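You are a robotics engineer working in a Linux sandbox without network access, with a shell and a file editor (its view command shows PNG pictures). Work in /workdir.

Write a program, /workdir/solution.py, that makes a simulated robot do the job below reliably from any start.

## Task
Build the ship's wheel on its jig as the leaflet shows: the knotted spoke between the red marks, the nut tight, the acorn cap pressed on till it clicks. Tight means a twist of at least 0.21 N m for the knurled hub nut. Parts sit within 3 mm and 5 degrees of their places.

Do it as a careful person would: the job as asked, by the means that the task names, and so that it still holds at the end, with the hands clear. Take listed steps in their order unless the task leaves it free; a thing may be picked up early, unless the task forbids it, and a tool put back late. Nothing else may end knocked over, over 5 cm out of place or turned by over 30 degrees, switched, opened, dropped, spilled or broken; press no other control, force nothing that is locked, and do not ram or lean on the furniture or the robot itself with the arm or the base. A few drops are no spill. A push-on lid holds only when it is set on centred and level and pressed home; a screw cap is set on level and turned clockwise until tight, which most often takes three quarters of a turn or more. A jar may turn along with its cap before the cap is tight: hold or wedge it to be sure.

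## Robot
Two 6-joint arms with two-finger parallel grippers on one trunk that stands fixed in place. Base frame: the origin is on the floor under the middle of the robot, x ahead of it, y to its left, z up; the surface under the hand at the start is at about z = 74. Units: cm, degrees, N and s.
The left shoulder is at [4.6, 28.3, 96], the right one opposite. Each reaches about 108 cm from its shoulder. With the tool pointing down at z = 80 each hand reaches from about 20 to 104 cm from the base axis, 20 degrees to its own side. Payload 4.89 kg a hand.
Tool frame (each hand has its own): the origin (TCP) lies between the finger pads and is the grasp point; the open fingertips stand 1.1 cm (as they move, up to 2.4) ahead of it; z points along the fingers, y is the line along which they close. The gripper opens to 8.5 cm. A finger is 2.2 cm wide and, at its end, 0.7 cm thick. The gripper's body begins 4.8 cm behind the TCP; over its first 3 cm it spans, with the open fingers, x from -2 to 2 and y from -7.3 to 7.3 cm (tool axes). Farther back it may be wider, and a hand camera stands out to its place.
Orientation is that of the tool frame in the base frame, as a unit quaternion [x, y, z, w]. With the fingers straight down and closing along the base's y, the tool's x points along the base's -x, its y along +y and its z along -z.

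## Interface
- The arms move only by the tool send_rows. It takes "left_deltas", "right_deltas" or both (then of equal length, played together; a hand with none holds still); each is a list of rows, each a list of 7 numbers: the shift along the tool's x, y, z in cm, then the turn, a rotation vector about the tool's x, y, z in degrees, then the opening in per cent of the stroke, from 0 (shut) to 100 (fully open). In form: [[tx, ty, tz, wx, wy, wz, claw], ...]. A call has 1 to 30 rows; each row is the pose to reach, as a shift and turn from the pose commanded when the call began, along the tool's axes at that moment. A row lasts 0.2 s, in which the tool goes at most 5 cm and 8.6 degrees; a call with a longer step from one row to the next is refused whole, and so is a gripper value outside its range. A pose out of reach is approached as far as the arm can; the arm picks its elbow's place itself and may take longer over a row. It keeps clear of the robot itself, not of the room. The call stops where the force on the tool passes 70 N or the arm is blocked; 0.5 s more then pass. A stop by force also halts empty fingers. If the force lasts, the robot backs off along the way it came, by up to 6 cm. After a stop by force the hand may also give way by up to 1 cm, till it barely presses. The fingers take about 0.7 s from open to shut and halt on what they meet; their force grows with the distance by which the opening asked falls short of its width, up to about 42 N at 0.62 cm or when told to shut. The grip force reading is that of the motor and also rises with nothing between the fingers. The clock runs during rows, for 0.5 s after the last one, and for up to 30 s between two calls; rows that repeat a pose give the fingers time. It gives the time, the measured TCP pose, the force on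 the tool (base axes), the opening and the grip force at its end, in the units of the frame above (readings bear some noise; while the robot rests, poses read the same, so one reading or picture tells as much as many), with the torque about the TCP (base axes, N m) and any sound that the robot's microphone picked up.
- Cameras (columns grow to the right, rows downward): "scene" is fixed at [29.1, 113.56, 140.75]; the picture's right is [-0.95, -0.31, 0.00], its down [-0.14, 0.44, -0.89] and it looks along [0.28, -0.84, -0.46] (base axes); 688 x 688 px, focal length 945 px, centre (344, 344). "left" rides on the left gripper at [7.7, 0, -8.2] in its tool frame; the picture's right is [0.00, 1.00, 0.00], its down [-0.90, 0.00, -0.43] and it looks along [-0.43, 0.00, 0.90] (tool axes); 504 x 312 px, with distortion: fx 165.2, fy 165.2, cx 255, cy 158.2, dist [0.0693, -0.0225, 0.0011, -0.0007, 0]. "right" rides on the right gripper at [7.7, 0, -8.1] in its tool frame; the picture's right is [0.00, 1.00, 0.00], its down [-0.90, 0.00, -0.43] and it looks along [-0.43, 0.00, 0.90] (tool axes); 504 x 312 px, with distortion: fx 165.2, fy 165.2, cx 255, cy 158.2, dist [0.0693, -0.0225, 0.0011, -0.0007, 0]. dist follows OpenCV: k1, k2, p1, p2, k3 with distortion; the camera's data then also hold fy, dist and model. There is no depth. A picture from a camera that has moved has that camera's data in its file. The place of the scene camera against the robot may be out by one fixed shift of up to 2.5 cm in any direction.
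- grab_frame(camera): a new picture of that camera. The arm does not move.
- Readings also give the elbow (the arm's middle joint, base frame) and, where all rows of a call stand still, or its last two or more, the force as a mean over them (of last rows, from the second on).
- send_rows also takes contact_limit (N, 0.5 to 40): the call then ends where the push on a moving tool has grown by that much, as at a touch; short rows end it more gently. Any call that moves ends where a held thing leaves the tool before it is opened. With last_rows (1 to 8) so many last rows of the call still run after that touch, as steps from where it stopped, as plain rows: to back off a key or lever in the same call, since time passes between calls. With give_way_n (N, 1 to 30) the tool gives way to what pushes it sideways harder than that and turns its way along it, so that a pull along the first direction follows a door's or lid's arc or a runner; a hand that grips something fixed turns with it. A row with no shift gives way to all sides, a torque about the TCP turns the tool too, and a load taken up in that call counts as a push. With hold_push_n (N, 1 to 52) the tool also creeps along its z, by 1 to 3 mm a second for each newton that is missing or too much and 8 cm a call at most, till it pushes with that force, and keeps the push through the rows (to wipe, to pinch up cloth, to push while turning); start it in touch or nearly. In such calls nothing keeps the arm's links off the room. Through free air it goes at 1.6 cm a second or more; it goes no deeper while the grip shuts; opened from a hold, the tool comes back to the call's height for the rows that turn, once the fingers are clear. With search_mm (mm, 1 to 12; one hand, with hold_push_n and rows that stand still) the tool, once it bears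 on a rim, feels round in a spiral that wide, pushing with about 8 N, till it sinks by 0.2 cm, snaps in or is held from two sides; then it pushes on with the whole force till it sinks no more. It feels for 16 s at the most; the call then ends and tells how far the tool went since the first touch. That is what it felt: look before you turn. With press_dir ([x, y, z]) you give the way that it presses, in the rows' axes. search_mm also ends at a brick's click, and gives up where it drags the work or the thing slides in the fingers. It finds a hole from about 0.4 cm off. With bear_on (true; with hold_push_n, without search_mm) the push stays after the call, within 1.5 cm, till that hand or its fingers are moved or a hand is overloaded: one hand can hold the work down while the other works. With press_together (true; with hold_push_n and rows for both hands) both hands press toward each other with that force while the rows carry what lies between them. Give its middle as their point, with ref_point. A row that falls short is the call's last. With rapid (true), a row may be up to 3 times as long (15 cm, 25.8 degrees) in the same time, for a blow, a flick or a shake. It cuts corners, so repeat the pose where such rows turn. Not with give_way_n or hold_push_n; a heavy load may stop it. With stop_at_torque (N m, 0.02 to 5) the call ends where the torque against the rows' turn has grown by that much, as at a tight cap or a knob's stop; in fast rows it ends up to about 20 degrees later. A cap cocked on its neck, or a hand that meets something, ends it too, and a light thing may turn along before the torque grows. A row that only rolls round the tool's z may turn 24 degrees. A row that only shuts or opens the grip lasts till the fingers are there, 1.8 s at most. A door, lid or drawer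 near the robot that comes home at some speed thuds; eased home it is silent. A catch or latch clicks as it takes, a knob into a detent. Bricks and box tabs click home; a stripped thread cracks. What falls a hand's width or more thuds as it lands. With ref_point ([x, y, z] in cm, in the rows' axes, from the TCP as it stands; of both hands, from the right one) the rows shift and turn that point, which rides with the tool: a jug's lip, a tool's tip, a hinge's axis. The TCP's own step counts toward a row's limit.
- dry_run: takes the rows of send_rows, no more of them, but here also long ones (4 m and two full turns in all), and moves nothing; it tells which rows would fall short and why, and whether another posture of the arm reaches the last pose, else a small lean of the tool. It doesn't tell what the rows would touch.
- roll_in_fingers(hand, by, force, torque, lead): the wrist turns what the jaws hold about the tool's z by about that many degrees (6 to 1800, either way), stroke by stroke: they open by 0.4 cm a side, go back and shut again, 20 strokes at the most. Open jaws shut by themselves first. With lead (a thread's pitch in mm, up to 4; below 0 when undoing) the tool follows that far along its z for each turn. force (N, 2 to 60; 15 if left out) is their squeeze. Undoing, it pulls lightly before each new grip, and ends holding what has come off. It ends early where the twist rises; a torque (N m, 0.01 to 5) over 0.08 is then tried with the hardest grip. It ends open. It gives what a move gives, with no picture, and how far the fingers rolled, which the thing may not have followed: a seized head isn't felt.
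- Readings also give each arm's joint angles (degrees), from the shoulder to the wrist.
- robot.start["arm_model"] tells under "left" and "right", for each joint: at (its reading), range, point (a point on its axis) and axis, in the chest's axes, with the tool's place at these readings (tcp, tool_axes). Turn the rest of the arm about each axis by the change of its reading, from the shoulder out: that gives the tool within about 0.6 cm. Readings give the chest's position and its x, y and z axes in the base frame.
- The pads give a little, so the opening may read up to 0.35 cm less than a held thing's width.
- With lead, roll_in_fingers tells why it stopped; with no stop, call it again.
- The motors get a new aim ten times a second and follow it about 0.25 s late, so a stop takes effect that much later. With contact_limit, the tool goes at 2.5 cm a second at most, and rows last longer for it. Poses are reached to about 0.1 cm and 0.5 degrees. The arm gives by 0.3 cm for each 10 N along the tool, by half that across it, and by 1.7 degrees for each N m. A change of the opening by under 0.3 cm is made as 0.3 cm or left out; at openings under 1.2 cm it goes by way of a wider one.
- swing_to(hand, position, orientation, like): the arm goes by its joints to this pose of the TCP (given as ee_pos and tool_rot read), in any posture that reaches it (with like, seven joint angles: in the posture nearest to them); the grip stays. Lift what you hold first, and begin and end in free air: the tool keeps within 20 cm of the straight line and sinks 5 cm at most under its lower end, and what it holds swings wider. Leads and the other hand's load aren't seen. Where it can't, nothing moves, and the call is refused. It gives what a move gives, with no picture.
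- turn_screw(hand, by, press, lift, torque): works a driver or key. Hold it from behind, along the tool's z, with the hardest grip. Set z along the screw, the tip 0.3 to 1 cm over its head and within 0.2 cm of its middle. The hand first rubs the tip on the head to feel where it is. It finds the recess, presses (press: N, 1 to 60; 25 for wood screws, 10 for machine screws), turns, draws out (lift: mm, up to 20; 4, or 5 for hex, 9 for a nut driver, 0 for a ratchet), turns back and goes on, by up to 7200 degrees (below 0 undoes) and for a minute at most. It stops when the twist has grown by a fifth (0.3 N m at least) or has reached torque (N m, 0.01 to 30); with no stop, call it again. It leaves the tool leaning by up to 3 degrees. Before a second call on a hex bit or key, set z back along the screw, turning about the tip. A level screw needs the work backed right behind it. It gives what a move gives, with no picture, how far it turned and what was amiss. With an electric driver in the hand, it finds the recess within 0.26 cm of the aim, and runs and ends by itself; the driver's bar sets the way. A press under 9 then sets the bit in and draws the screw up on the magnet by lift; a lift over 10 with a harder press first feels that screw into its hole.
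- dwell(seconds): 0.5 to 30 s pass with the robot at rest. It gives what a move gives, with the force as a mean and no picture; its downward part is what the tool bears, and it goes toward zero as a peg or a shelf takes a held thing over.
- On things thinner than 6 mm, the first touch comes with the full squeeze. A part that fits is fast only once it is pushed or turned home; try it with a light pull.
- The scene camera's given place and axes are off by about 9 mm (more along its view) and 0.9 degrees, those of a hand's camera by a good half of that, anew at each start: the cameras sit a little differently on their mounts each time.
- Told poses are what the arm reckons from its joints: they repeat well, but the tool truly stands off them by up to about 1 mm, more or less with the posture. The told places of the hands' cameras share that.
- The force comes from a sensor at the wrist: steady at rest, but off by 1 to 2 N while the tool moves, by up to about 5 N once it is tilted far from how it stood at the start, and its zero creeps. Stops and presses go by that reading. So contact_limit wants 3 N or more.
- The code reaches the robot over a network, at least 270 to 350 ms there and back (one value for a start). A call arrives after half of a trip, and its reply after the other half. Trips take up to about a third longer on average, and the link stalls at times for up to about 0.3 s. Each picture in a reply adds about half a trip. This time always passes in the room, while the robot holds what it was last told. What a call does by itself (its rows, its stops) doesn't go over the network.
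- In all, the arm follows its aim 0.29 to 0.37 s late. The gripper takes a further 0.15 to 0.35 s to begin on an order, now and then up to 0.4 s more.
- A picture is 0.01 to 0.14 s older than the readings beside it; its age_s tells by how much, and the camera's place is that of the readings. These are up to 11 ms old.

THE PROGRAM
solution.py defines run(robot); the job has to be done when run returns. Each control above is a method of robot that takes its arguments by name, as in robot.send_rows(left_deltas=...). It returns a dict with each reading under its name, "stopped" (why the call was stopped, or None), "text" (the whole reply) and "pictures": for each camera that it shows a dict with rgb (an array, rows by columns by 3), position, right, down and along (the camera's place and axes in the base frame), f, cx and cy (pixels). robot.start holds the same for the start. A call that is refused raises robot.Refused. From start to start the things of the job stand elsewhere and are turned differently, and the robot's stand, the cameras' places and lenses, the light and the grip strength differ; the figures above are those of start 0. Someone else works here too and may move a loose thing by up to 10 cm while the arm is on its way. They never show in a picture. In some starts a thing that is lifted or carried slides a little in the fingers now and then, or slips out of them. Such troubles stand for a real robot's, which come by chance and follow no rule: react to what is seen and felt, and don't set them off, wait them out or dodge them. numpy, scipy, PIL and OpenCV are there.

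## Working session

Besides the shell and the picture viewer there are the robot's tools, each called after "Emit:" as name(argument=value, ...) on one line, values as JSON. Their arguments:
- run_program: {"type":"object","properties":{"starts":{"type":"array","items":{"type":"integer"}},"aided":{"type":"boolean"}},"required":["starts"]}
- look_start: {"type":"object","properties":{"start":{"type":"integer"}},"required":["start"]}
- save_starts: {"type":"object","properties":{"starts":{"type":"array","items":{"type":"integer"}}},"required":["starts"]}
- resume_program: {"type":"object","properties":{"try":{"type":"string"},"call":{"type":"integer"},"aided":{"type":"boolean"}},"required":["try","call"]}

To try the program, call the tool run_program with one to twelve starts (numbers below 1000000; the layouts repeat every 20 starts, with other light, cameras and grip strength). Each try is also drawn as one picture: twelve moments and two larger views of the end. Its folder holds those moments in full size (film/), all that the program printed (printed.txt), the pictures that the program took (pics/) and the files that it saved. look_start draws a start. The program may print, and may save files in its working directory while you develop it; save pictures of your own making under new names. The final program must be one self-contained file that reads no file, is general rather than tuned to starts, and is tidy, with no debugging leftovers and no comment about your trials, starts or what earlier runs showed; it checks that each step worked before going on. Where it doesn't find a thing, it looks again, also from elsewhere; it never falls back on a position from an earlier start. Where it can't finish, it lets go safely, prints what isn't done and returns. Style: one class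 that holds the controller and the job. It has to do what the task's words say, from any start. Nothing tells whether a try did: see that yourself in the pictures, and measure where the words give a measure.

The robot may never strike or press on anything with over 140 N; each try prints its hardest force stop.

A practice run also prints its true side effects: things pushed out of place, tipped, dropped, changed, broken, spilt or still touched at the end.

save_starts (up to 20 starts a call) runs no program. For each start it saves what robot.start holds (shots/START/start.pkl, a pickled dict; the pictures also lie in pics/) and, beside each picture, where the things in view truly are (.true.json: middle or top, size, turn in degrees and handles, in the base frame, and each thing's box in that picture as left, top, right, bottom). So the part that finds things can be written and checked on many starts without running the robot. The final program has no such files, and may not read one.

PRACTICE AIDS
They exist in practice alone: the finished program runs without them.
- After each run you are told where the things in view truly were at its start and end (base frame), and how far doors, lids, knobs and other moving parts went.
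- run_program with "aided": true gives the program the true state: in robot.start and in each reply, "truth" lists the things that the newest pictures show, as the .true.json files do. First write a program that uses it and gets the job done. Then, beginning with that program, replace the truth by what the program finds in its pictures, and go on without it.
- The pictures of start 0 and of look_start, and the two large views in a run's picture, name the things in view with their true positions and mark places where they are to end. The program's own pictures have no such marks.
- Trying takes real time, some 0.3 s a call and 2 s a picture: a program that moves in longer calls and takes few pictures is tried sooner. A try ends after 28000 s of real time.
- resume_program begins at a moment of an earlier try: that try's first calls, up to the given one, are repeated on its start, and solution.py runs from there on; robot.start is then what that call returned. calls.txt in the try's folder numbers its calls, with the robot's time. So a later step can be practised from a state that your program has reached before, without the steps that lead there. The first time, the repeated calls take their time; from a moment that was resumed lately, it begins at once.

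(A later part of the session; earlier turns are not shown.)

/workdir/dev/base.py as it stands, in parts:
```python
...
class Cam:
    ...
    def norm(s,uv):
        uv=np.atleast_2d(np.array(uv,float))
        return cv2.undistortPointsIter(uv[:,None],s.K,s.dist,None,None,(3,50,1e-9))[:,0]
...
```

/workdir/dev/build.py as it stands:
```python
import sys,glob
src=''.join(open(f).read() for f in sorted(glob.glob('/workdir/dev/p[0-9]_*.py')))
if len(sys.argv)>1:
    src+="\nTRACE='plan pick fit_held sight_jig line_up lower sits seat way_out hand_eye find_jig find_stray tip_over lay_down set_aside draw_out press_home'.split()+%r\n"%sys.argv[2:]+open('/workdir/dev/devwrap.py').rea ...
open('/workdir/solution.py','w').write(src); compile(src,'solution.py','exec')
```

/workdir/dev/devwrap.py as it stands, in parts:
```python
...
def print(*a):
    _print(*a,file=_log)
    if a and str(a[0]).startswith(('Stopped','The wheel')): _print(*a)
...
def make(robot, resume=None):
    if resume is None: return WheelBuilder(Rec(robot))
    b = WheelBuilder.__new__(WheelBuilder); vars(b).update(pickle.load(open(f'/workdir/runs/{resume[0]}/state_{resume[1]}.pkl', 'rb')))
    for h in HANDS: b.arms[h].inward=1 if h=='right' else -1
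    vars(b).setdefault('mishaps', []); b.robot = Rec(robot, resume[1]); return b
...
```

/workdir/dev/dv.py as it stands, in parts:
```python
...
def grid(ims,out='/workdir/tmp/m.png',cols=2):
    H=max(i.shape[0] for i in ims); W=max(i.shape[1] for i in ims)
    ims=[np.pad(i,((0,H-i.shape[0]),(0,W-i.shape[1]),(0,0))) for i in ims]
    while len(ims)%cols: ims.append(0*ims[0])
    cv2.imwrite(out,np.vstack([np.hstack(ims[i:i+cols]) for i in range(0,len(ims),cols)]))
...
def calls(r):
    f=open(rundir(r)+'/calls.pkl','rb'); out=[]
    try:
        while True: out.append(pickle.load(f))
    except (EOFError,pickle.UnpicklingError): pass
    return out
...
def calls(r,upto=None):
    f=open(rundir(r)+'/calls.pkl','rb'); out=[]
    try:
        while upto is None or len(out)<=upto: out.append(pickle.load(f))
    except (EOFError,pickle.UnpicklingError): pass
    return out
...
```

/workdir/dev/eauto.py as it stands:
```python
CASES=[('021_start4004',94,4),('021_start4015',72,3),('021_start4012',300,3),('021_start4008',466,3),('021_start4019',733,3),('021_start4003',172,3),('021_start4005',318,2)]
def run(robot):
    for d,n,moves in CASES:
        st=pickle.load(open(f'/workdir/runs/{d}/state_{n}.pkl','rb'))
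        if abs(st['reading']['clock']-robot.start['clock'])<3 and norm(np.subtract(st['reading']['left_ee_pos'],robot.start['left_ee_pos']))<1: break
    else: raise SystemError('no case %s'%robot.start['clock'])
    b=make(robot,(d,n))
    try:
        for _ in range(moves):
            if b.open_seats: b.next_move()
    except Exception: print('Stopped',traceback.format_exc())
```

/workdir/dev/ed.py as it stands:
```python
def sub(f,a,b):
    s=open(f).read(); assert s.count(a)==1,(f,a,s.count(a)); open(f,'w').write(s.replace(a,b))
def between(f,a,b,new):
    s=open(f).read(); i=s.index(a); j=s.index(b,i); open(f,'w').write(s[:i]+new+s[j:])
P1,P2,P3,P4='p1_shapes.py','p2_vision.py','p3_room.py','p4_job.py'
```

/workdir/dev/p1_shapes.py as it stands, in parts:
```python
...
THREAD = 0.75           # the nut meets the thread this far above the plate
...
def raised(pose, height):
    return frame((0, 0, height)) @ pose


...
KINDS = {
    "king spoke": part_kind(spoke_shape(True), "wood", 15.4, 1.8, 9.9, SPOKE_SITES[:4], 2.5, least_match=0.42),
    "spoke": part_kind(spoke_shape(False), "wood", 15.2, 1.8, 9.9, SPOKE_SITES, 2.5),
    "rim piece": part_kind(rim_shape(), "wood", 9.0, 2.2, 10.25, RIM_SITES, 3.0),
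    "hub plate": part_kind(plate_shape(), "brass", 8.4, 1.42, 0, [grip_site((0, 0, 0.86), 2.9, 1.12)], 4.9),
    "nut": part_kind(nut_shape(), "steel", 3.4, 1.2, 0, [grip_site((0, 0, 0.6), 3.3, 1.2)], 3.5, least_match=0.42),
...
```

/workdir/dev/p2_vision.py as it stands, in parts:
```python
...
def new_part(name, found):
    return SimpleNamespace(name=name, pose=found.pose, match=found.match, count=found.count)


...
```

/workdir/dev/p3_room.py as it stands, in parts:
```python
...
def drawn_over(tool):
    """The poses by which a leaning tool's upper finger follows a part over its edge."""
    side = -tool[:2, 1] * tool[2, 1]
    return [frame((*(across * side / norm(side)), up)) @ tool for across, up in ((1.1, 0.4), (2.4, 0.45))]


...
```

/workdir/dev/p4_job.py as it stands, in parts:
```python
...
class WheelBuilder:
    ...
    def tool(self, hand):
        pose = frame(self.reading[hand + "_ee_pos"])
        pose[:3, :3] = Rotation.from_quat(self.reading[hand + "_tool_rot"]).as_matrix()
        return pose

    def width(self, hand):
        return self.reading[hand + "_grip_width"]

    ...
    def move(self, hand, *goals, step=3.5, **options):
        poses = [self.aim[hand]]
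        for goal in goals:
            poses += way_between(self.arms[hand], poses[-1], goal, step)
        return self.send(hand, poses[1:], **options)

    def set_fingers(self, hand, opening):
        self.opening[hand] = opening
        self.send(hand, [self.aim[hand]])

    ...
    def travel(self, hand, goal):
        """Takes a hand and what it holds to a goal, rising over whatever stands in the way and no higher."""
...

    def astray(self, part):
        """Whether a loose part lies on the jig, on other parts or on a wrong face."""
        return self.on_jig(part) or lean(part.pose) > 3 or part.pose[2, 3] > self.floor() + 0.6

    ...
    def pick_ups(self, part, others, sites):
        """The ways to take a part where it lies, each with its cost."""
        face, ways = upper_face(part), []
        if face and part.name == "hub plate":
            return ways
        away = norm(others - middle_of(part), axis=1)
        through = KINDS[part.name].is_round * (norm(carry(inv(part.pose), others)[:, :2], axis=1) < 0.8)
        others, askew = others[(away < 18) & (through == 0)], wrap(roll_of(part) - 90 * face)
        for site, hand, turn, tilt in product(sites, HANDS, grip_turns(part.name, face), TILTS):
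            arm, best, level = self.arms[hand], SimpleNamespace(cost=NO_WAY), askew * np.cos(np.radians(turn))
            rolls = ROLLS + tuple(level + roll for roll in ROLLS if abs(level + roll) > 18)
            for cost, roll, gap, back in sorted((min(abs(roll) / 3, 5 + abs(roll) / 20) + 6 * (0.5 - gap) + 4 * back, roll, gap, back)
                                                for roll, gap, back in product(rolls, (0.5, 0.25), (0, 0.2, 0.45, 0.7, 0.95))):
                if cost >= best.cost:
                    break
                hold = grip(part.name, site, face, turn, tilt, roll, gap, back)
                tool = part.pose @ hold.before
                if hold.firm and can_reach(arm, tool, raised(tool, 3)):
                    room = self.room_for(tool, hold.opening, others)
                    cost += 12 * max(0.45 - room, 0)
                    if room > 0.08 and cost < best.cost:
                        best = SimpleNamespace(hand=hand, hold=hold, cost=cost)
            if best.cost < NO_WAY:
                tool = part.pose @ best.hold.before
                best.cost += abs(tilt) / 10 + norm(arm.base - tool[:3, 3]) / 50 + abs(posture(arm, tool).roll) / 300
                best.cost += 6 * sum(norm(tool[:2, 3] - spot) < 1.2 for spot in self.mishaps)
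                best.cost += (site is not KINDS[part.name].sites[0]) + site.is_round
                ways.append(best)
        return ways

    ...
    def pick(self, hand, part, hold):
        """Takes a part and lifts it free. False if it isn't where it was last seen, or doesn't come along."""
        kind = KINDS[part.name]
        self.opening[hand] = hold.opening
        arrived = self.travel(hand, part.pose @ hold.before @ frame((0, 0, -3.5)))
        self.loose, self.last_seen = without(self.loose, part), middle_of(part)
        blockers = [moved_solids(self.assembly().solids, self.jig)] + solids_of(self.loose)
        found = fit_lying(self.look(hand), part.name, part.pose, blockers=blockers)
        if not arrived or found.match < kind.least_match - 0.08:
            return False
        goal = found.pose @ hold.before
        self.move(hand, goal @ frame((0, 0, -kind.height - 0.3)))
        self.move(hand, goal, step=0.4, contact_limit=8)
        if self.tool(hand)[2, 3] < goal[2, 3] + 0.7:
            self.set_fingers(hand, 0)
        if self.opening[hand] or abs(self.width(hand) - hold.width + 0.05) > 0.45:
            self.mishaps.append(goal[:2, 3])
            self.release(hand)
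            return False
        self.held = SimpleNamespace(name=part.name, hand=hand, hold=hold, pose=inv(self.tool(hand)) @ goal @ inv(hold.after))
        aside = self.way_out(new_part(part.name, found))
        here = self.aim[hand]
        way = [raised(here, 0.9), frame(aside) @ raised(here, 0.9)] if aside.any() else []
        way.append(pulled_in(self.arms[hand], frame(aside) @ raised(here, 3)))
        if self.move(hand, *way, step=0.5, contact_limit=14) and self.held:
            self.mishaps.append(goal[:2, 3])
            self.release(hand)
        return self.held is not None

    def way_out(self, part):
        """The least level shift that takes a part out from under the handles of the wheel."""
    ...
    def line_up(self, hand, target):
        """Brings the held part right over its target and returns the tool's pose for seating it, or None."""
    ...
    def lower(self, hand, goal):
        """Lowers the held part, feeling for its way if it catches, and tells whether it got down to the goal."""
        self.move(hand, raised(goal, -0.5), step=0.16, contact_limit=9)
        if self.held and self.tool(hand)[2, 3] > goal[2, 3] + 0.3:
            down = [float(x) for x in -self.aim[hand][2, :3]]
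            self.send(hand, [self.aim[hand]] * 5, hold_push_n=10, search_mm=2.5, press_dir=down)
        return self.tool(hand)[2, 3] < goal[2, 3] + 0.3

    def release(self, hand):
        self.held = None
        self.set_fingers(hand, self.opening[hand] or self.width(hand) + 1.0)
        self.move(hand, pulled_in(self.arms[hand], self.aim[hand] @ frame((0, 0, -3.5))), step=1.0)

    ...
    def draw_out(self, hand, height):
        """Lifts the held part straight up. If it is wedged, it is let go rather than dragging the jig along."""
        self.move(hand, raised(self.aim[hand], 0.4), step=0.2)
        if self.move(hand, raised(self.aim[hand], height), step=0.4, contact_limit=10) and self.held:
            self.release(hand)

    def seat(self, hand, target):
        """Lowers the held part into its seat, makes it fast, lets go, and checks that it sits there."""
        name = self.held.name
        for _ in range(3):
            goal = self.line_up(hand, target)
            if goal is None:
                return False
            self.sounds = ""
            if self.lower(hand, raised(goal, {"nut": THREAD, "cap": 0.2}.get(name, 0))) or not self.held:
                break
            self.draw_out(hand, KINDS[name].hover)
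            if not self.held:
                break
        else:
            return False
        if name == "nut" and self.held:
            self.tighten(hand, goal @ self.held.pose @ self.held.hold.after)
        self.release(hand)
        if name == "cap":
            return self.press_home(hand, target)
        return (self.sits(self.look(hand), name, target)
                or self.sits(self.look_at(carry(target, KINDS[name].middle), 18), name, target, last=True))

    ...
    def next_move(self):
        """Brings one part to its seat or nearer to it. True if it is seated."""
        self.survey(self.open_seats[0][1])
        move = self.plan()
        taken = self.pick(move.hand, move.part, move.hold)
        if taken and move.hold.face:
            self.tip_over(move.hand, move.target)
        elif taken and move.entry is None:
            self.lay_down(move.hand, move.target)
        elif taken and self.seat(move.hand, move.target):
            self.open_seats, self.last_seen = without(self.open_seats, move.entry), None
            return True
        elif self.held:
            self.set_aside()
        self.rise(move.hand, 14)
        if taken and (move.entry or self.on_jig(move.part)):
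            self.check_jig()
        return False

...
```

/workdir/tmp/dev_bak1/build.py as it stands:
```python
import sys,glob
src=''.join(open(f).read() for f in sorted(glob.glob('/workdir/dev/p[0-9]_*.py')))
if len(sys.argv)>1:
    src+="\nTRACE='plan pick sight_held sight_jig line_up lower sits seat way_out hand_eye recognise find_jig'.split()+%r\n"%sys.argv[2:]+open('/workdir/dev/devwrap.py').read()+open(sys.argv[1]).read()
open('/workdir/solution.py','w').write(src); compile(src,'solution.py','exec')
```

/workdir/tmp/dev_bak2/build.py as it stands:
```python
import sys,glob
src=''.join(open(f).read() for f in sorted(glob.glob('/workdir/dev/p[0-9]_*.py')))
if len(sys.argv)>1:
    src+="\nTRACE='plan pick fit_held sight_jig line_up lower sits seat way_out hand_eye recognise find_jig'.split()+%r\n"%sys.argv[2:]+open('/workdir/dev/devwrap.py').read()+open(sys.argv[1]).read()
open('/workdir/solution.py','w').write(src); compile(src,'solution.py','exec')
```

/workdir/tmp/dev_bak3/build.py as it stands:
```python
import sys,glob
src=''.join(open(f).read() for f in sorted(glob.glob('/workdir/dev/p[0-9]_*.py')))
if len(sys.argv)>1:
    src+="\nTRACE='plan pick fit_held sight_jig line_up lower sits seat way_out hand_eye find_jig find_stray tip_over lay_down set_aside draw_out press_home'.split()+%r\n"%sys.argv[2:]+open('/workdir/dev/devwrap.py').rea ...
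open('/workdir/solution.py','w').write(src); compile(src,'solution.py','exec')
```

```bash
cd /workdir/dev; python3 events.py '024_*' '025_*' '026_*' '027_*'; for r in 024_start4012 025_start4008 026_start4019 027_start4003; do echo == $r; grep -E '^(plan|find_stray|STATE|MOVE|tip_over|Stopped|press_home|seat)' ../runs/$r/log.txt | cut -c1-210; done; grep -E 'roll_in|snap' ../runs/025_start4008/log.txt ../runs/026_start4019/log.txt | cut -c1-330
```

```text
024_start4012 moves 3 searches 2 FAILED
  @300 rim r t-15 r0: stray:l31.3 0.76, lay_down
  @341 rim l t8 r0: lower!, draw_out
025_start4008 moves 1 searches 0 FAILED
  @466 cap r t0 r0: stray:l3.2 0.66
026_start4019 moves 3 searches 0 FAILED
  @733 nut r t0 r0: stray:-, pick!
  @771 nut r t30 r0: stray:l70.3 0.48, lay_down
027_start4003 moves 3 searches 0 FAILED
  @172 spoke r t0 r0: stray:l14.0 0.61, tip_over
  @200 spoke l t0 r0: stray:l1.6 0.64, tip_over
  @224 spoke l t0 r0: stray:l0.6 0.68, tip_over
== 024_start4012
STATE 300 open 10
find_stray(rim piece) -> {name=rim piece pose=[75.47 -1.57 75.47 y-146.0 l31.3] match=0.76 count=102} 7s
plan() -> {cost=8.59 hand=right hold={opening=3.50 site=10.6/83 face=0 turn=0 tilt=-15 roll=0 back=0} spin=0 target=[59.99 -19.65 75.22 y-60.0 l0.0] entry=None part={name=rim piece pose=[75.47 -1.57 75.47 y-146
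MOVE False real 1116
STATE 326 open 10
plan() -> {cost=2.65 hand=right hold={opening=3.50 site=10.6/90 face=0 turn=180 tilt=8 roll=0 back=0} spin=0 entry=(2, rim piece, [0.00 0.00 0.80 y112.5 l0.0]) target=[75.53 0.01 77.42 y112.7 l0.0] part={name=r
seat(right) -> True 44s
MOVE True real 1186
STATE 341 open 9
plan() -> {cost=3.01 hand=left hold={opening=3.50 site=10.6/90 face=0 turn=180 tilt=8 roll=0 back=0} spin=0 entry=(2, rim piece, [0.00 0.00 0.80 y22.5 l0.0]) target=[75.53 0.01 77.42 y22.7 l0.0] part={name=rim 
seat(left) -> True 113s
MOVE True real 1324
== 025_start4008
STATE 466 open 1
find_stray(cap) -> {name=cap pose=[75.42 -5.12 82.04 y142.6 l3.2] match=0.66 count=36} 6s
plan() -> {cost=1.67 hand=right hold={opening=2.80 site=0.0/-0 face=0 turn=30 tilt=0 roll=0 back=0} spin=0 entry=(6, cap, [0.00 0.00 5.35 y-0.0 l0.0]) target=[75.44 -5.03 81.92 y-0.0 l0.0] part={name=cap pose=[
press_home(right) -> True 34s
seat(right) -> True 66s
MOVE True real 2113
== 026_start4019
STATE 733 open 2
find_stray(nut) -> None 6s
plan() -> {cost=1.58 hand=right hold={opening=4.30 site=0.0/-0 face=0 turn=30 tilt=0 roll=0 back=0} spin=0 entry=(5, nut, [0.00 0.00 3.90 y-0.0 l0.0]) target=[70.59 -5.05 80.53 y0.2 l0.0] part={name=nut pose=[7
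MOVE False real 2026
STATE 752 open 2
find_stray(nut) -> None 7s
plan() -> {cost=7.58 hand=right hold={opening=4.30 site=0.0/-0 face=0 turn=30 tilt=0 roll=0 back=0} spin=0 entry=(5, nut, [0.00 0.00 3.90 y-0.0 l0.0]) target=[70.59 -5.05 80.53 y0.2 l0.0] part={name=nut pose=[7
MOVE False real 2079
STATE 771 open 2
find_stray(nut) -> {name=nut pose=[79.58 -10.53 76.56 y-125.2 l70.3] match=0.48 count=18} 8s
plan() -> {cost=8.33 hand=right hold={opening=4.30 site=0.0/-0 face=0 turn=30 tilt=30 roll=0 back=0} spin=-30 target=[57.16 -23.11 75.23 y-30.0 l0.0] entry=None part={name=nut pose=[70.60 -5.04 81.26 y0.2 l0.1]
MOVE False real 2210
== 027_start4003
STATE 172 open 15
find_stray(spoke) -> {name=spoke pose=[69.85 -1.23 81.34 y160.6 l14.0] match=0.61 count=114} 25s
plan() -> {cost=3.99 hand=right hold={opening=3.00 site=9.5/-0 face=2 turn=0 tilt=0 roll=0 back=0} target=[52.92 26.47 77.33 y-150.0 l40.0] entry=None part={name=spoke pose=[69.85 -1.23 81.34 y160.6 l14.0] matc
tip_over(right) -> None 19s
MOVE False real 530
STATE 200 open 15
find_stray(spoke) -> {name=spoke pose=[52.19 27.74 76.91 y-149.7 l1.6] match=0.64 count=119} 23s
plan() -> {cost=1.48 hand=left hold={opening=3.00 site=9.5/-0 face=2 turn=0 tilt=0 roll=0 back=0} target=[52.85 25.11 77.33 y-150.0 l40.0] entry=None part={name=spoke pose=[52.19 27.74 76.91 y-149.7 l1.6] match
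tip_over(left) -> None 14s
MOVE False real 627
STATE 224 open 15
find_stray(spoke) -> {name=spoke pose=[53.55 24.08 76.87 y-149.5 l0.6] match=0.68 count=118} 5s
plan() -> {cost=1.57 hand=left hold={opening=3.00 site=9.5/-0 face=2 turn=0 tilt=0 roll=0 back=0} target=[57.94 21.46 77.33 y-120.0 l40.0] entry=None part={name=spoke pose=[53.55 24.08 76.87 y-149.5 l0.6] match
tip_over(left) -> None 16s
MOVE False real 701
../runs/025_start4008/log.txt:  #496 send_rows r n=12 {'hold_push_n': 20} [75.48, -4.98, 86.51] F [-2.2, 0.0, 18.7] M [0.02, -0.02, 0.0] w 0.0 30.2 q7 -11.8 t 1264.6  ['heard: snap']
```

```bash
cd /workdir/dev && sed -n '/STATE 200/,$p' ../runs/027_start4003/log.txt | grep -v grab_frame | grep -E "contact_limit|n=1 |STATE|fit_held" | cut -c1-230; echo; sed -n '/STATE 119/,/STATE 142/p' ../runs/022_start4004/log.txt | grep -E "contact_limit|n=1 |STATE" | cut -c1-230;  echo; sed -n '/STATE 733/,/STATE 752/p' ../runs/026_start4019/log.txt | tail -12 | cut -c1-260
```

```text
STATE 200 open 15
  #214 send_rows l n=1  [60.43, 32.37, 80.22] F [0.0, -0.2, 1.0] M [0.04, -0.03, 0.0] w 3.01 0.0 q7 27.0 t 513.2  
  #215 send_rows l n=6 {'contact_limit': 8} [60.37, 32.47, 78.2] F [-0.1, -0.1, 1.7] M [0.02, -0.02, 0.01] w 3.01 0.0 q7 26.9 t 515.3  
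  #216 send_rows l n=1  [60.37, 32.49, 78.19] F [0.4, -0.2, 1.4] M [0.04, -0.03, 0.01] w 2.0 44.7 q7 26.9 t 516.8  
  #217 send_rows l n=6 {'contact_limit': 14} [60.31, 32.5, 81.12] F [0.2, -0.1, 0.3] M [0.03, 0.01, 0.0] w 2.0 44.8 q7 26.9 t 518.9  
  #219 send_rows l n=11 {'contact_limit': 5} [60.68, 30.57, 78.31] F [0.7, -2.7, 0.4] M [0.42, 0.11, 0.06] w 2.0 44.6 q7 14.2 t 524.3  
  #220 send_rows l n=1  [60.67, 30.57, 78.31] F [0.5, -2.8, 0.8] M [0.43, 0.09, 0.07] w 2.48 0.1 q7 14.2 t 525.8  
  #221 send_rows l n=11 {'contact_limit': 6} [59.45, 32.64, 78.75] F [0.3, -2.8, -0.1] M [0.37, 0.02, 0.08] w 2.48 0.1 q7 10.2 t 528.9  
  #222 send_rows l n=1  [59.45, 32.64, 78.75] F [0.2, -2.6, -0.1] M [0.35, 0.0, 0.09] w 2.48 0.1 q7 10.3 t 530.0  
STATE 224 open 15
  #237 send_rows l n=1  [61.69, 28.85, 80.29] F [-0.2, -0.7, 1.0] M [0.12, -0.03, 0.01] w 3.04 0.0 q7 30.3 t 567.6  
  #238 send_rows l n=6 {'contact_limit': 8} [61.69, 28.88, 78.19] F [-0.5, -0.2, 1.4] M [0.05, -0.09, -0.01] w 3.04 0.1 q7 30.7 t 569.7  
  #239 send_rows l n=1  [61.68, 28.88, 78.19] F [-0.1, 0.5, 1.6] M [-0.03, 0.0, 0.0] w 2.03 44.8 q7 30.7 t 571.2  
  #240 send_rows l n=13 {'contact_limit': 14} [61.68, 31.71, 81.17] F [0.1, -0.1, 0.4] M [0.03, 0.01, -0.01] w 2.03 44.8 q7 27.8 t 574.7  
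  #242 send_rows l n=11 {'contact_limit': 5} [62.01, 30.1, 78.33] F [0.5, -2.5, -0.2] M [0.37, 0.05, 0.16] w 2.03 44.9 q7 54.5 t 581.1  
  #243 send_rows l n=1  [62.01, 30.1, 78.33] F [0.5, -2.7, 0.1] M [0.4, 0.04, 0.18] w 2.52 0.1 q7 54.5 t 582.6  
  #244 send_rows l n=11 {'contact_limit': 6} [59.89, 31.29, 78.73] F [0.3, -2.3, 0.0] M [0.35, 0.01, 0.14] w 2.52 0.1 q7 52.2 t 585.7  
  #245 send_rows l n=1  [59.89, 31.28, 78.72] F [0.6, -3.0, 0.3] M [0.44, 0.07, 0.17] w 2.52 0.0 q7 52.2 t 586.8  

STATE 119 open 18
  #132 send_rows r n=1  [60.59, -32.37, 80.25] F [-0.5, -0.3, -0.1] M [0.03, -0.08, 0.02] w 3.04 0.1 q7 86.4 t 346.4  
  #133 send_rows r n=6 {'contact_limit': 8} [60.61, -32.39, 78.24] F [0.3, 0.0, -0.2] M [-0.01, 0.02, 0.04] w 3.04 0.1 q7 86.3 t 348.6  
  #134 send_rows r n=1  [60.61, -32.4, 78.25] F [0.5, 0.1, 0.4] M [-0.02, -0.01, 0.03] w 2.0 32.6 q7 86.2 t 350.1  
  #135 send_rows r n=6 {'contact_limit': 14} [60.66, -32.35, 81.23] F [0.2, -0.1, -1.1] M [0.01, 0.02, 0.01] w 2.0 32.3 q7 86.3 t 352.3  
  #137 send_rows r n=10 {'contact_limit': 5} [58.82, -32.42, 78.31] F [0.8, 0.0, -0.2] M [-0.05, 0.09, 0.08] w 2.0 33.5 q7 85.7 t 358.3  
  #138 send_rows r n=1  [58.82, -32.42, 78.31] F [0.7, -0.1, 0.3] M [-0.04, 0.07, 0.08] w 2.4 0.1 q7 85.7 t 359.9  
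  #139 send_rows r n=11 {'contact_limit': 6} [56.44, -32.38, 78.72] F [0.7, -0.2, -0.4] M [-0.01, 0.03, 0.08] w 2.4 0.1 q7 85.5 t 363.1  
  #140 send_rows r n=1  [56.44, -32.38, 78.72] F [0.3, -0.2, -0.1] M [0.0, 0.01, 0.09] w 2.4 0.0 q7 85.5 t 364.2  
STATE 142 open 18

  #745 grab_frame
  #746 send_rows r n=1  [70.72, -5.04, 85.35] F [-0.1, -0.4, -1.6] M [0.07, -0.05, 0.03] w 4.33 0.2 q7 -10.9 t 1659.9  
  #747 send_rows r n=4 {'contact_limit': 8} [70.66, -4.97, 83.87] F [-0.6, -0.2, -0.4] M [0.05, -0.1, 0.02] w 4.33 0.2 q7 -10.8 t 1661.7  
  #748 send_rows r n=1  [70.64, -4.94, 83.89] F [-1.2, 1.2, -0.7] M [0.14, -0.04, 0.02] w 3.18 29.6 q7 -10.8 t 1664.1  
way_out() -> [0. 0. 0.]
  #749 send_rows r n=6 {'contact_limit': 14} [70.65, -4.94, 83.89] F [-1.3, 0.7, -0.5] M [0.01, 0.05, 0.02] w 3.18 30.1 q7 -10.8 t 1665.6 stopped in row 3 (right hand): the force on the tool changed by as muc 
  #750 send_rows r n=1  [70.64, -4.94, 83.89] F [0.3, 0.1, -0.9] M [-0.01, 0.05, 0.02] w 4.22 0.1 q7 -10.8 t 1667.2  
  #751 send_rows r n=4  [70.65, -5.03, 87.42] F [0.3, -0.7, -2.3] M [0.13, 0.04, 0.0] w 4.22 0.1 q7 -10.8 t 1669.0  
pick(right) -> False 28s
  #752 send_rows r n=1  [70.66, -5.03, 88.02] F [0.3, 0.1, -1.4] M [0.0, 0.03, -0.02] w 4.22 0.0 q7 -10.8 t 1670.1  
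MOVE False real 2026
STATE 752 open 2
```

```bash
cd /workdir/dev && cat > etip.py <<'E'
def run(robot):
    b=make(robot,('027_start4003',200))
    def peek(hand,label):
        o=b.robot.grab_frame(camera=hand); T=b.tool(hand); tr=o['truth']; tr=tr['things'] if isinstance(tr,dict) else tr
        t=min((t for t in tr if 'spoke' in t['name']),key=lambda t:norm(np.subtract(t['centre'],T[:3,3])))
        print('PEEK',b.robot.n,label,T[:3,3],{k:v for k,v in t.items() if k not in('name','box','size')})
    def tip_over(self,hand,target):
        goal = target @ self.held.hold.after
        self.travel(hand, raised(goal, 2.5)); peek(hand,'above')
        self.move(hand, goal, step=0.25, contact_limit=5); peek(hand,'down')
        self.held=None
        self.set_fingers(hand, self.width(hand) + 0.45); peek(hand,'loose')
        a=self.aim[hand]; p,q=drawn_over(a)
        for s in (.33,.66,1):
            g=a.copy(); g[:3,3]+=s*(p-a)[:3,3]; self.move(hand,g,step=.25,contact_limit=6); peek(hand,f'leg1 {s}')
        self.move(hand,q,step=.25,contact_limit=6); peek(hand,'leg2')
        self.release(hand); peek(hand,'off')
    WheelBuilder.tip_over=tip_over
    try: b.next_move()
    except Exception: print('Stopped',traceback.format_exc())
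E
python3 build.py etip.py
```

```text
(no output)
```

Emit:
resume_program(try="027_start4003", call=200, aided=true)

```text
start 4003: the program ran to its end; ended at 540 s after 35 calls; force stops 0; side effects: none; picture: runs/028_start4003/film.png
truly, at the start (base frame, cm): knotted king spoke middle [56.6, -31.4, 76.1], turned 105.0 degrees; turned wheel spoke middle [55.8, 30.2, 76.1], turned 90.0 degrees; turned wheel spoke middle [60.7, 30.0, 76.1], turned 90.0 degrees; turned wheel spoke middle [65.6, 30.4, 76.1], turned 90.0 degrees; turned wheel spoke middle [70.5, 30.2, 76.1], turned 90.0 degrees; turned wheel spoke middle [75.4, 30.0, 76.1], turned 90.0 degrees; turned wheel spoke middle [80.3, 30.4, 76.1], turned 90.0 degrees; turned wheel spoke middle [85.2, 30.2, 76.1], turned 90.0 degrees; curved rim piece middle [83.7, -21.5, 76.3], turned 0.0 degrees; curved rim piece middle [83.7, -33.5, 76.3], turned 0.0 degrees; curved rim piece middle [77.5, -21.5, 76.3], turned 0.0 degrees; curved rim piece middle [77.5, -33.5, 76.3], turned 0.0 degrees; curved rim piece middle [71.3, -21.5, 76.3], turned 0.0 degrees; curved rim piece middle [71.3, -33.5, 76.3], turned 0.0 degrees; curved rim piece middle [65.1, -21.5, 76.3], turned 0.0 degrees; curved rim piece middle [64.2, -32.1, 76.3], turned 24.0 degrees
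truly, at the end (base frame, cm): knotted king spoke middle [80.5, 0.0, 78.3], turned 0.0 degrees; turned wheel spoke middle [70.5, -9.9, 78.3], turned -90.0 degrees; turned wheel spoke middle [63.5, 7.0, 78.3], turned 135.0 degrees; turned wheel spoke middle [77.5, 7.0, 78.3], turned 45.0 degrees; turned wheel spoke middle [70.5, 30.2, 76.1], turned 90.0 degrees; turned wheel spoke middle [75.4, 30.0, 76.1], turned 91.0 degrees; turned wheel spoke middle [80.3, 30.4, 76.1], turned 90.0 degrees; turned wheel spoke middle [61.7, 25.1, 76.5], turned 30.0 degrees; curved rim piece middle [83.7, -21.5, 76.3], turned 0.0 degrees; curved rim piece middle [83.7, -33.5, 76.3], turned 0.0 degrees; curved rim piece middle [77.5, -21.5, 76.3], turned 0.0 degrees; curved rim piece middle [77.5, -33.5, 76.3], turned 0.0 degrees; curved rim piece middle [71.3, -21.5, 76.3], turned 0.0 degrees; curved rim piece middle [71.3, -33.5, 76.3], turned 0.0 degrees; curved rim piece middle [65.1, -21.5, 76.3], turned 0.0 degrees; curved rim piece middle [64.2, -32.1, 76.3], turned 24.0 degrees
```

```bash
cd /workdir/dev && grep -E 'PEEK|^plan|Stopped|Error' ../runs/028_start4003/log.txt | cut -c1-260; python3 - <<'E'
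from dv import *
C=calls(28); ims=[]
idx=[i for i,c in enumerate(C) if c[0]=='grab_frame'][-8:]
for i in idx:
    im=np.array(C[i][2]['pictures']['left']['rgb'])[120:312,130:380]
    ims.append(cv2.resize(np.clip(im*1.3,0,255).astype(np.uint8),None,fx=2,fy=2,interpolation=cv2.INTER_CUBIC)[:,:,::-1].copy())
grid(ims,cols=3)
E
```

```text
plan() -> {cost=1.55 hand=left hold={opening=3.00 site=9.5/-0 face=2 turn=0 tilt=0 roll=0 back=0} target=[52.85 20.61 77.33 y-150.0 l40.0] entry=None part={name=spoke pose=[52.18 27.74 76.87 y-149.6 l0.2] match=0.63 count=121}} 2s
PEEK 219 above [60.69 26.05 80.87] {'centre': [61.7, 25.1, 79.3], 'yaw': 30.0, 'tilt': 140, 'foot_top_z': [77.9, 80.6]}
PEEK 221 down [60.71 26.06 78.35] {'centre': [61.7, 25.1, 76.7], 'yaw': 30.0, 'tilt': 140, 'foot_top_z': [75.4, 78.1]}
PEEK 223 loose [60.7  26.06 78.32] {'centre': [61.9, 24.7, 76.4], 'yaw': 30.0, 'tilt': 155, 'foot_top_z': [75.1, 77.6]}
PEEK 225 leg1 0.33 [60.54 26.38 78.45] {'centre': [61.8, 24.9, 76.4], 'yaw': 30.0, 'tilt': 147, 'foot_top_z': [75.1, 77.7]}
PEEK 227 leg1 0.66 [60.27 26.73 78.57] {'centre': [61.7, 25.1, 76.5], 'yaw': 30.0, 'tilt': 135, 'foot_top_z': [75.1, 77.8]}
PEEK 229 leg1 1 [60.13 27.02 78.7 ] {'centre': [61.7, 25.1, 76.5], 'yaw': 30.0, 'tilt': 135, 'foot_top_z': [75.1, 77.8]}
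PEEK 231 leg2 [59.46 28.16 78.78] {'centre': [61.7, 25.1, 76.5], 'yaw': 30.0, 'tilt': 135, 'foot_top_z': [75.1, 77.8]}
PEEK 234 off [58.35 30.1  81.44] {'centre': [61.7, 25.1, 76.5], 'yaw': 30.0, 'tilt': 135, 'foot_top_z': [75.1, 77.8]}
```

View /workdir/tmp/m.png

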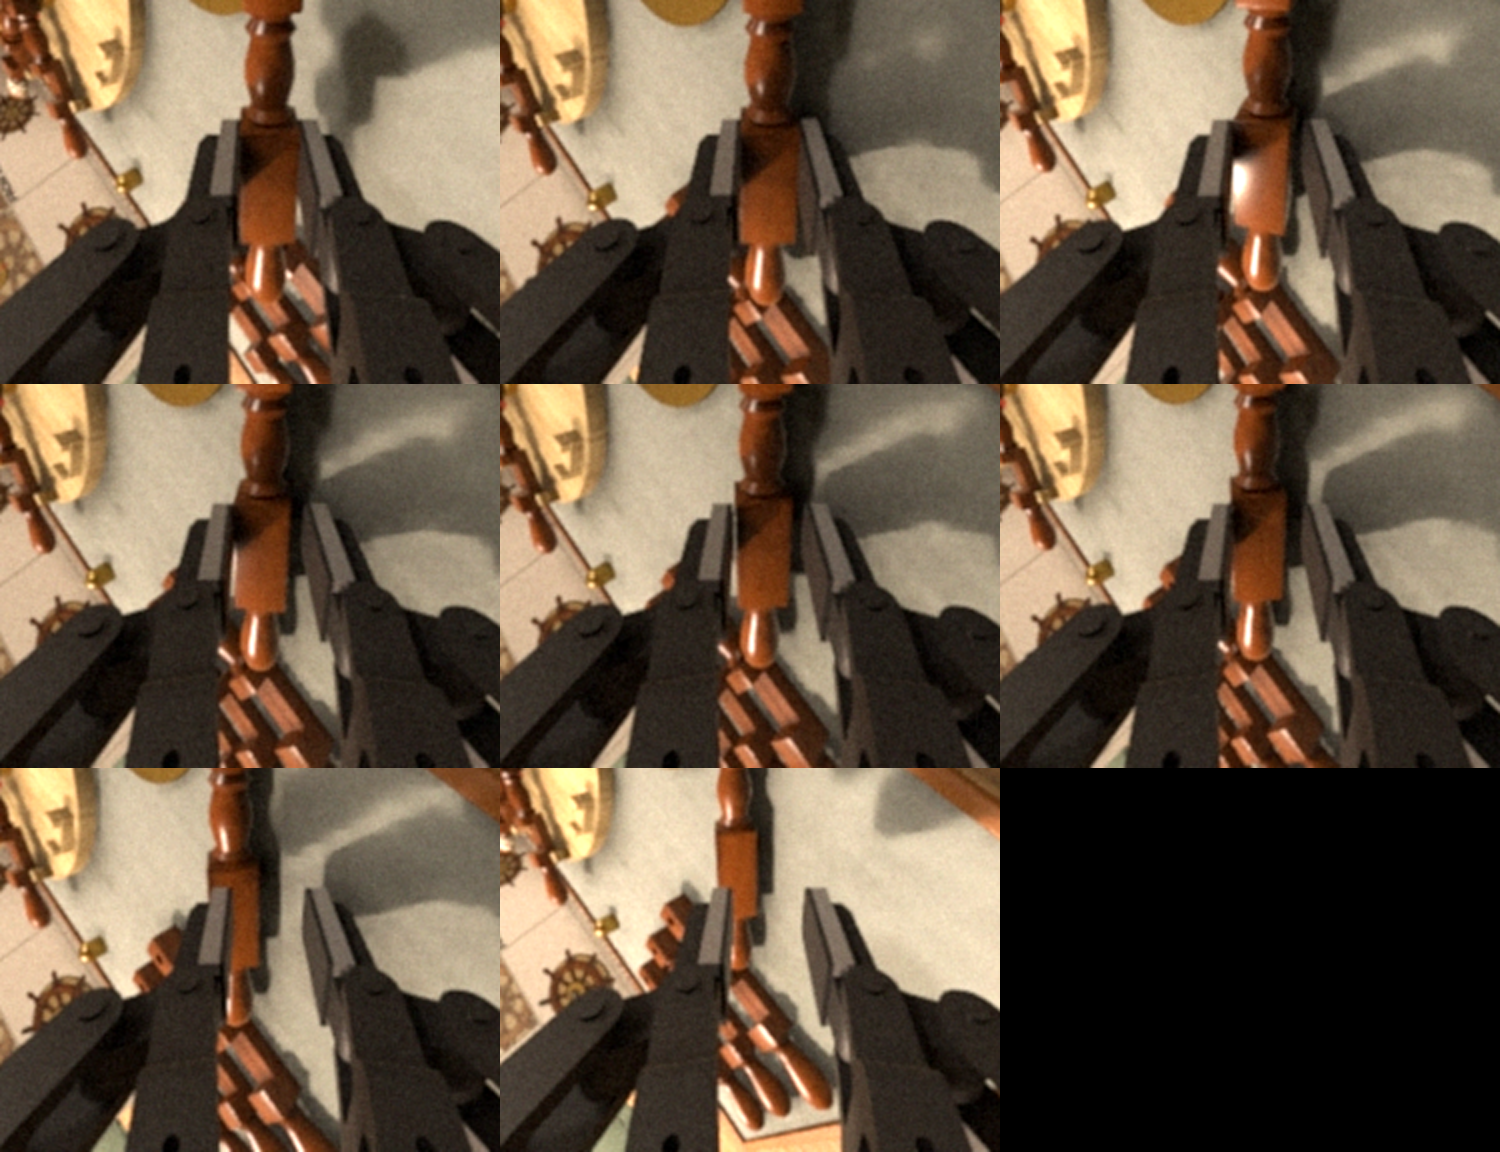

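```bash
cd /workdir/dev && cat > /tmp/e.py <<'E'
from ed import *
sub(P3,'((1.1, 0.4), (2.4, 0.45))','((1.4, 0.1), (2.4, 0.45))')
sub(P4,'''        aside = self.way_out(new_part(part.name, found))
''','''        if self.on_thread(part):
            return True
        aside = self.way_out(new_part(part.name, found))
''')
sub(P4,'''    def astray(self, part):
''','''    def on_thread(self, part):
        return part.name == "nut" and norm(part.pose[:2, 3] - self.jig[:2, 3]) < 0.4

    def astray(self, part):
''')
sub(P4,'''    def seat(self, hand, target):
        """Lowers the held part into its seat, makes it fast, lets go, and checks that it sits there."""
        name = self.held.name
        for _ in range(3):
            goal = self.line_up(hand, target)
            if goal is None:
                return False
            self.sounds = ""
            if self.lower(hand, raised(goal, {"nut": THREAD, "cap": 0.2}.get(name, 0))) or not self.held:
                break
            self.draw_out(hand, KINDS[name].hover)
            if not self.held:
                break
        else:
            return False
        if name == "nut" and self.held:
''','''    def insert(self, hand, target):
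        """Brings the held part down to its seat, or to the thread. The tool's pose for the seat, or None."""
        name = self.held.name
        for _ in range(3):
            goal = self.line_up(hand, target)
            self.sounds = ""
            if goal is None or self.lower(hand, raised(goal, {"nut": THREAD, "cap": 0.2}.get(name, 0))):
                return goal
            if self.held:
                self.draw_out(hand, KINDS[name].hover)
            if not self.held:
                return goal
        return None

    def seat(self, hand, part, target):
        """Puts the held part into its seat, makes it fast, lets go, and checks that it sits there."""
        name = part.name
        goal = target @ inv(self.held.pose) if self.on_thread(part) else self.insert(hand, target)
        if goal is None:
            return False
        if name == "nut" and self.held:
''')
sub(P4,'self.seat(move.hand, move.target)','self.seat(move.hand, move.part, move.target)')
sub(P4,'''                best.cost += 6 * sum(''','''                best.cost += 6 * sum(''')
E
PYTHONPATH=. python3 /tmp/e.py; sed -i "s/^CASES=.*/CASES=[('027_start4003',200,3),('021_start4019',733,2),('021_start4015',72,4)]/" eauto.py; python3 build.py eauto.py; sed -n '/def tighten/,/doesn.t come tight/p' p4_job.py
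```

```text
    def tighten(self, hand, goal):
        """Runs the nut down its thread till it bears on the plate with the twist asked for."""
        start, self.held = raised(goal, THREAD), None
        if norm(self.aim[hand][:3, 3] - start[:3, 3]) > 0.25:
            self.set_fingers(hand, self.width(hand) + 0.8)
            self.move(hand, start)
        for _ in range(4):
            self.note(self.robot.roll_in_fingers(hand=hand, by=900, lead=PITCH_MM, torque=NUT_TORQUE))
            self.aim[hand], self.opening[hand] = self.tool(hand), self.width(hand)
            if "torque" in (self.reading["stopped"] or "") and self.tool(hand)[2, 3] < goal[2, 3] + 0.45:
                return
        raise Stuck("the nut doesn't come tight")
```

Emit:
resume_program(try="027_start4003", call=200, aided=true)

```text
start 4003: the program ran to its end; ended at 658 s after 73 calls; force stops 0; side effects: none; picture: runs/029_start4003/film.png
truly, at the start (base frame, cm): knotted king spoke middle [56.6, -31.4, 76.1], turned 105.0 degrees; turned wheel spoke middle [55.8, 30.2, 76.1], turned 90.0 degrees; turned wheel spoke middle [60.7, 30.0, 76.1], turned 90.0 degrees; turned wheel spoke middle [65.6, 30.4, 76.1], turned 90.0 degrees; turned wheel spoke middle [70.5, 30.2, 76.1], turned 90.0 degrees; turned wheel spoke middle [75.4, 30.0, 76.1], turned 90.0 degrees; turned wheel spoke middle [80.3, 30.4, 76.1], turned 90.0 degrees; turned wheel spoke middle [85.2, 30.2, 76.1], turned 90.0 degrees; curved rim piece middle [83.7, -21.5, 76.3], turned 0.0 degrees; curved rim piece middle [83.7, -33.5, 76.3], turned 0.0 degrees; curved rim piece middle [77.5, -21.5, 76.3], turned 0.0 degrees; curved rim piece middle [77.5, -33.5, 76.3], turned 0.0 degrees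; curved rim piece middle [71.3, -21.5, 76.3], turned 0.0 degrees; curved rim piece middle [71.3, -33.5, 76.3], turned 0.0 degrees; curved rim piece middle [65.1, -21.5, 76.3], turned 0.0 degrees; curved rim piece middle [64.2, -32.1, 76.3], turned 24.0 degrees
truly, at the end (base frame, cm): knotted king spoke middle [80.5, 0.0, 78.3], turned 0.0 degrees; turned wheel spoke middle [70.5, -9.9, 78.3], turned -90.0 degrees; turned wheel spoke middle [63.5, 7.0, 78.3], turned 135.0 degrees; turned wheel spoke middle [77.5, 7.0, 78.3], turned 45.0 degrees; turned wheel spoke middle [70.5, 30.2, 76.1], turned 90.0 degrees; turned wheel spoke middle [75.4, 30.0, 76.1], turned 91.0 degrees; turned wheel spoke middle [80.3, 30.4, 76.1], turned 90.0 degrees; turned wheel spoke middle [63.5, -7.0, 78.3], turned -135.0 degrees; curved rim piece middle [83.7, -21.5, 76.3], turned 0.0 degrees; curved rim piece middle [83.7, -33.5, 76.3], turned 0.0 degrees; curved rim piece middle [77.5, -21.5, 76.3], turned 0.0 degrees; curved rim piece middle [77.5, -33.5, 76.3], turned 0.0 degrees; curved rim piece middle [71.3, -21.5, 76.3], turned 0.0 degrees; curved rim piece middle [71.3, -33.5, 76.3], turned 0.0 degrees; curved rim piece middle [65.1, -21.5, 76.3], turned 0.0 degrees; curved rim piece middle [64.2, -32.1, 76.3], turned 24.0 degrees
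```

Emit:
resume_program(try="021_start4019", call=733, aided=true)

```text
start 4019: the program ran to its end; ended at 1898 s after 44 calls; force stops 0; side effects: none; picture: runs/030_start4019/film.png
truly, at the start (base frame, cm): knotted king spoke middle [58.0, -35.0, 76.1], turned -90.0 degrees; turned wheel spoke middle [55.8, 25.2, 76.1], turned 90.0 degrees; turned wheel spoke middle [60.7, 25.0, 76.1], turned 90.0 degrees; turned wheel spoke middle [66.2, 26.5, 76.1], turned -97.0 degrees; turned wheel spoke middle [70.5, 25.2, 76.1], turned 90.0 degrees; turned wheel spoke middle [75.4, 25.0, 76.1], turned 90.0 degrees; turned wheel spoke middle [80.3, 25.4, 76.1], turned 90.0 degrees; turned wheel spoke middle [85.2, 25.2, 76.1], turned 90.0 degrees; curved rim piece middle [83.7, -26.5, 76.3], turned 0.0 degrees; curved rim piece middle [83.7, -38.5, 76.3], turned 0.0 degrees; curved rim piece middle [77.5, -26.5, 76.3], turned 0.0 degrees; curved rim piece middle [77.5, -38.5, 76.3], turned 0.0 degrees; curved rim piece middle [71.3, -26.5, 76.3], turned 0.0 degrees; curved rim piece middle [71.3, -38.5, 76.3], turned 0.0 degrees; curved rim piece middle [64.0, -26.0, 76.3], turned 30.0 degrees; curved rim piece middle [63.9, -39.5, 76.3], turned -12.0 degrees
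truly, at the end (base frame, cm): knotted king spoke middle [80.5, -5.0, 78.3], turned 0.0 degrees; turned wheel spoke middle [63.5, -11.9, 78.3], turned -135.0 degrees; turned wheel spoke middle [77.5, 2.0, 78.3], turned 45.0 degrees; turned wheel spoke middle [70.5, -14.9, 78.3], turned -90.0 degrees; turned wheel spoke middle [77.5, -12.0, 78.3], turned -45.0 degrees; turned wheel spoke middle [63.6, 2.0, 78.3], turned 135.0 degrees; turned wheel spoke middle [70.5, 4.9, 78.3], turned 90.0 degrees; turned wheel spoke middle [60.7, -5.0, 78.3], turned 180.0 degrees; curved rim piece middle [61.0, -8.9, 78.5], turned -158.0 degrees; curved rim piece middle [61.1, -1.1, 78.5], turned 158.0 degrees; curved rim piece middle [66.5, -14.4, 78.5], turned -113.0 degrees; curved rim piece middle [80.1, -1.1, 78.5], turned 23.0 degrees; curved rim piece middle [74.4, -14.5, 78.5], turned -68.0 degrees; curved rim piece middle [74.4, 4.5, 78.5], turned 68.0 degrees; curved rim piece middle [66.6, 4.5, 78.5], turned 113.0 degrees; curved rim piece middle [80.0, -9.0, 78.5], turned -23.0 degrees
```

```bash
cd /workdir/dev && python3 events.py '029_*' '030_*'; grep -E 'roll_in|snap|^seat|^sits|Stopped' ../runs/030_start4019/log.txt | cut -c1-420; cat ../runs/030_start4019/calls.txt | tail -3 | cut -c1-200
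```

```text
029_start4003 moves 3 searches 0 FAILED
  @200 spoke l t0 r0: stray:l1.0 0.63, tip_over
  @224 spoke l t0 r0: stray:l88.8 0.65, tip_over
  @247 spoke l t0 r0: stray:l0.0 0.64
030_start4019 moves 2 searches 1 FAILED
  @733 nut r t0 r0: stray:-
  #749 roll_in_f r n=0 {'by': 900, 'lead': 1.25, 'torque': 0.28} [70.56, -5.01, 83.62] F [0.0, -0.5, -0.9] M [0.08, -0.01, 0.01] w 4.81 0.1 q7 -11.6 t 1731.8  ['fingers rolled: 900.0', 'strokes: 7']
  #750 roll_in_f r n=0 {'by': 900, 'lead': 1.25, 'torque': 0.28} [70.54, -5.04, 83.38] F [0.2, -0.1, -1.3] M [0.03, 0.03, -0.01] w 4.81 0.0 q7 -12.5 t 1800.3  ['fingers rolled: 900.0', 'strokes: 7']
  #751 roll_in_f r n=0 {'by': 900, 'lead': 1.25, 'torque': 0.28} [70.5, -5.07, 83.36] F [-0.5, 0.2, -1.8] M [-0.02, -0.07, 0.01] w 4.85 0.0 q7 -37.5 t 1840.3 the twist at the wrist rose to the torque asked for ['fingers rolled: 386.0', 'strokes: 5']
sits(nut) -> True
seat(right) -> True 522s
  #776 send_rows l n=12 {'hold_push_n': 35} [70.62, -5.11, 86.48] F [-7.6, 2.8, 35.9] M [0.12, 0.16, 0.04] w 0.0 19.6 q7 -3.7 t 1895.7  ['heard: snap']
seat(left) -> True 109s
775 1892.3 s send_rows
776 1895.7 s send_rows
777 1897.4 s send_rows
```

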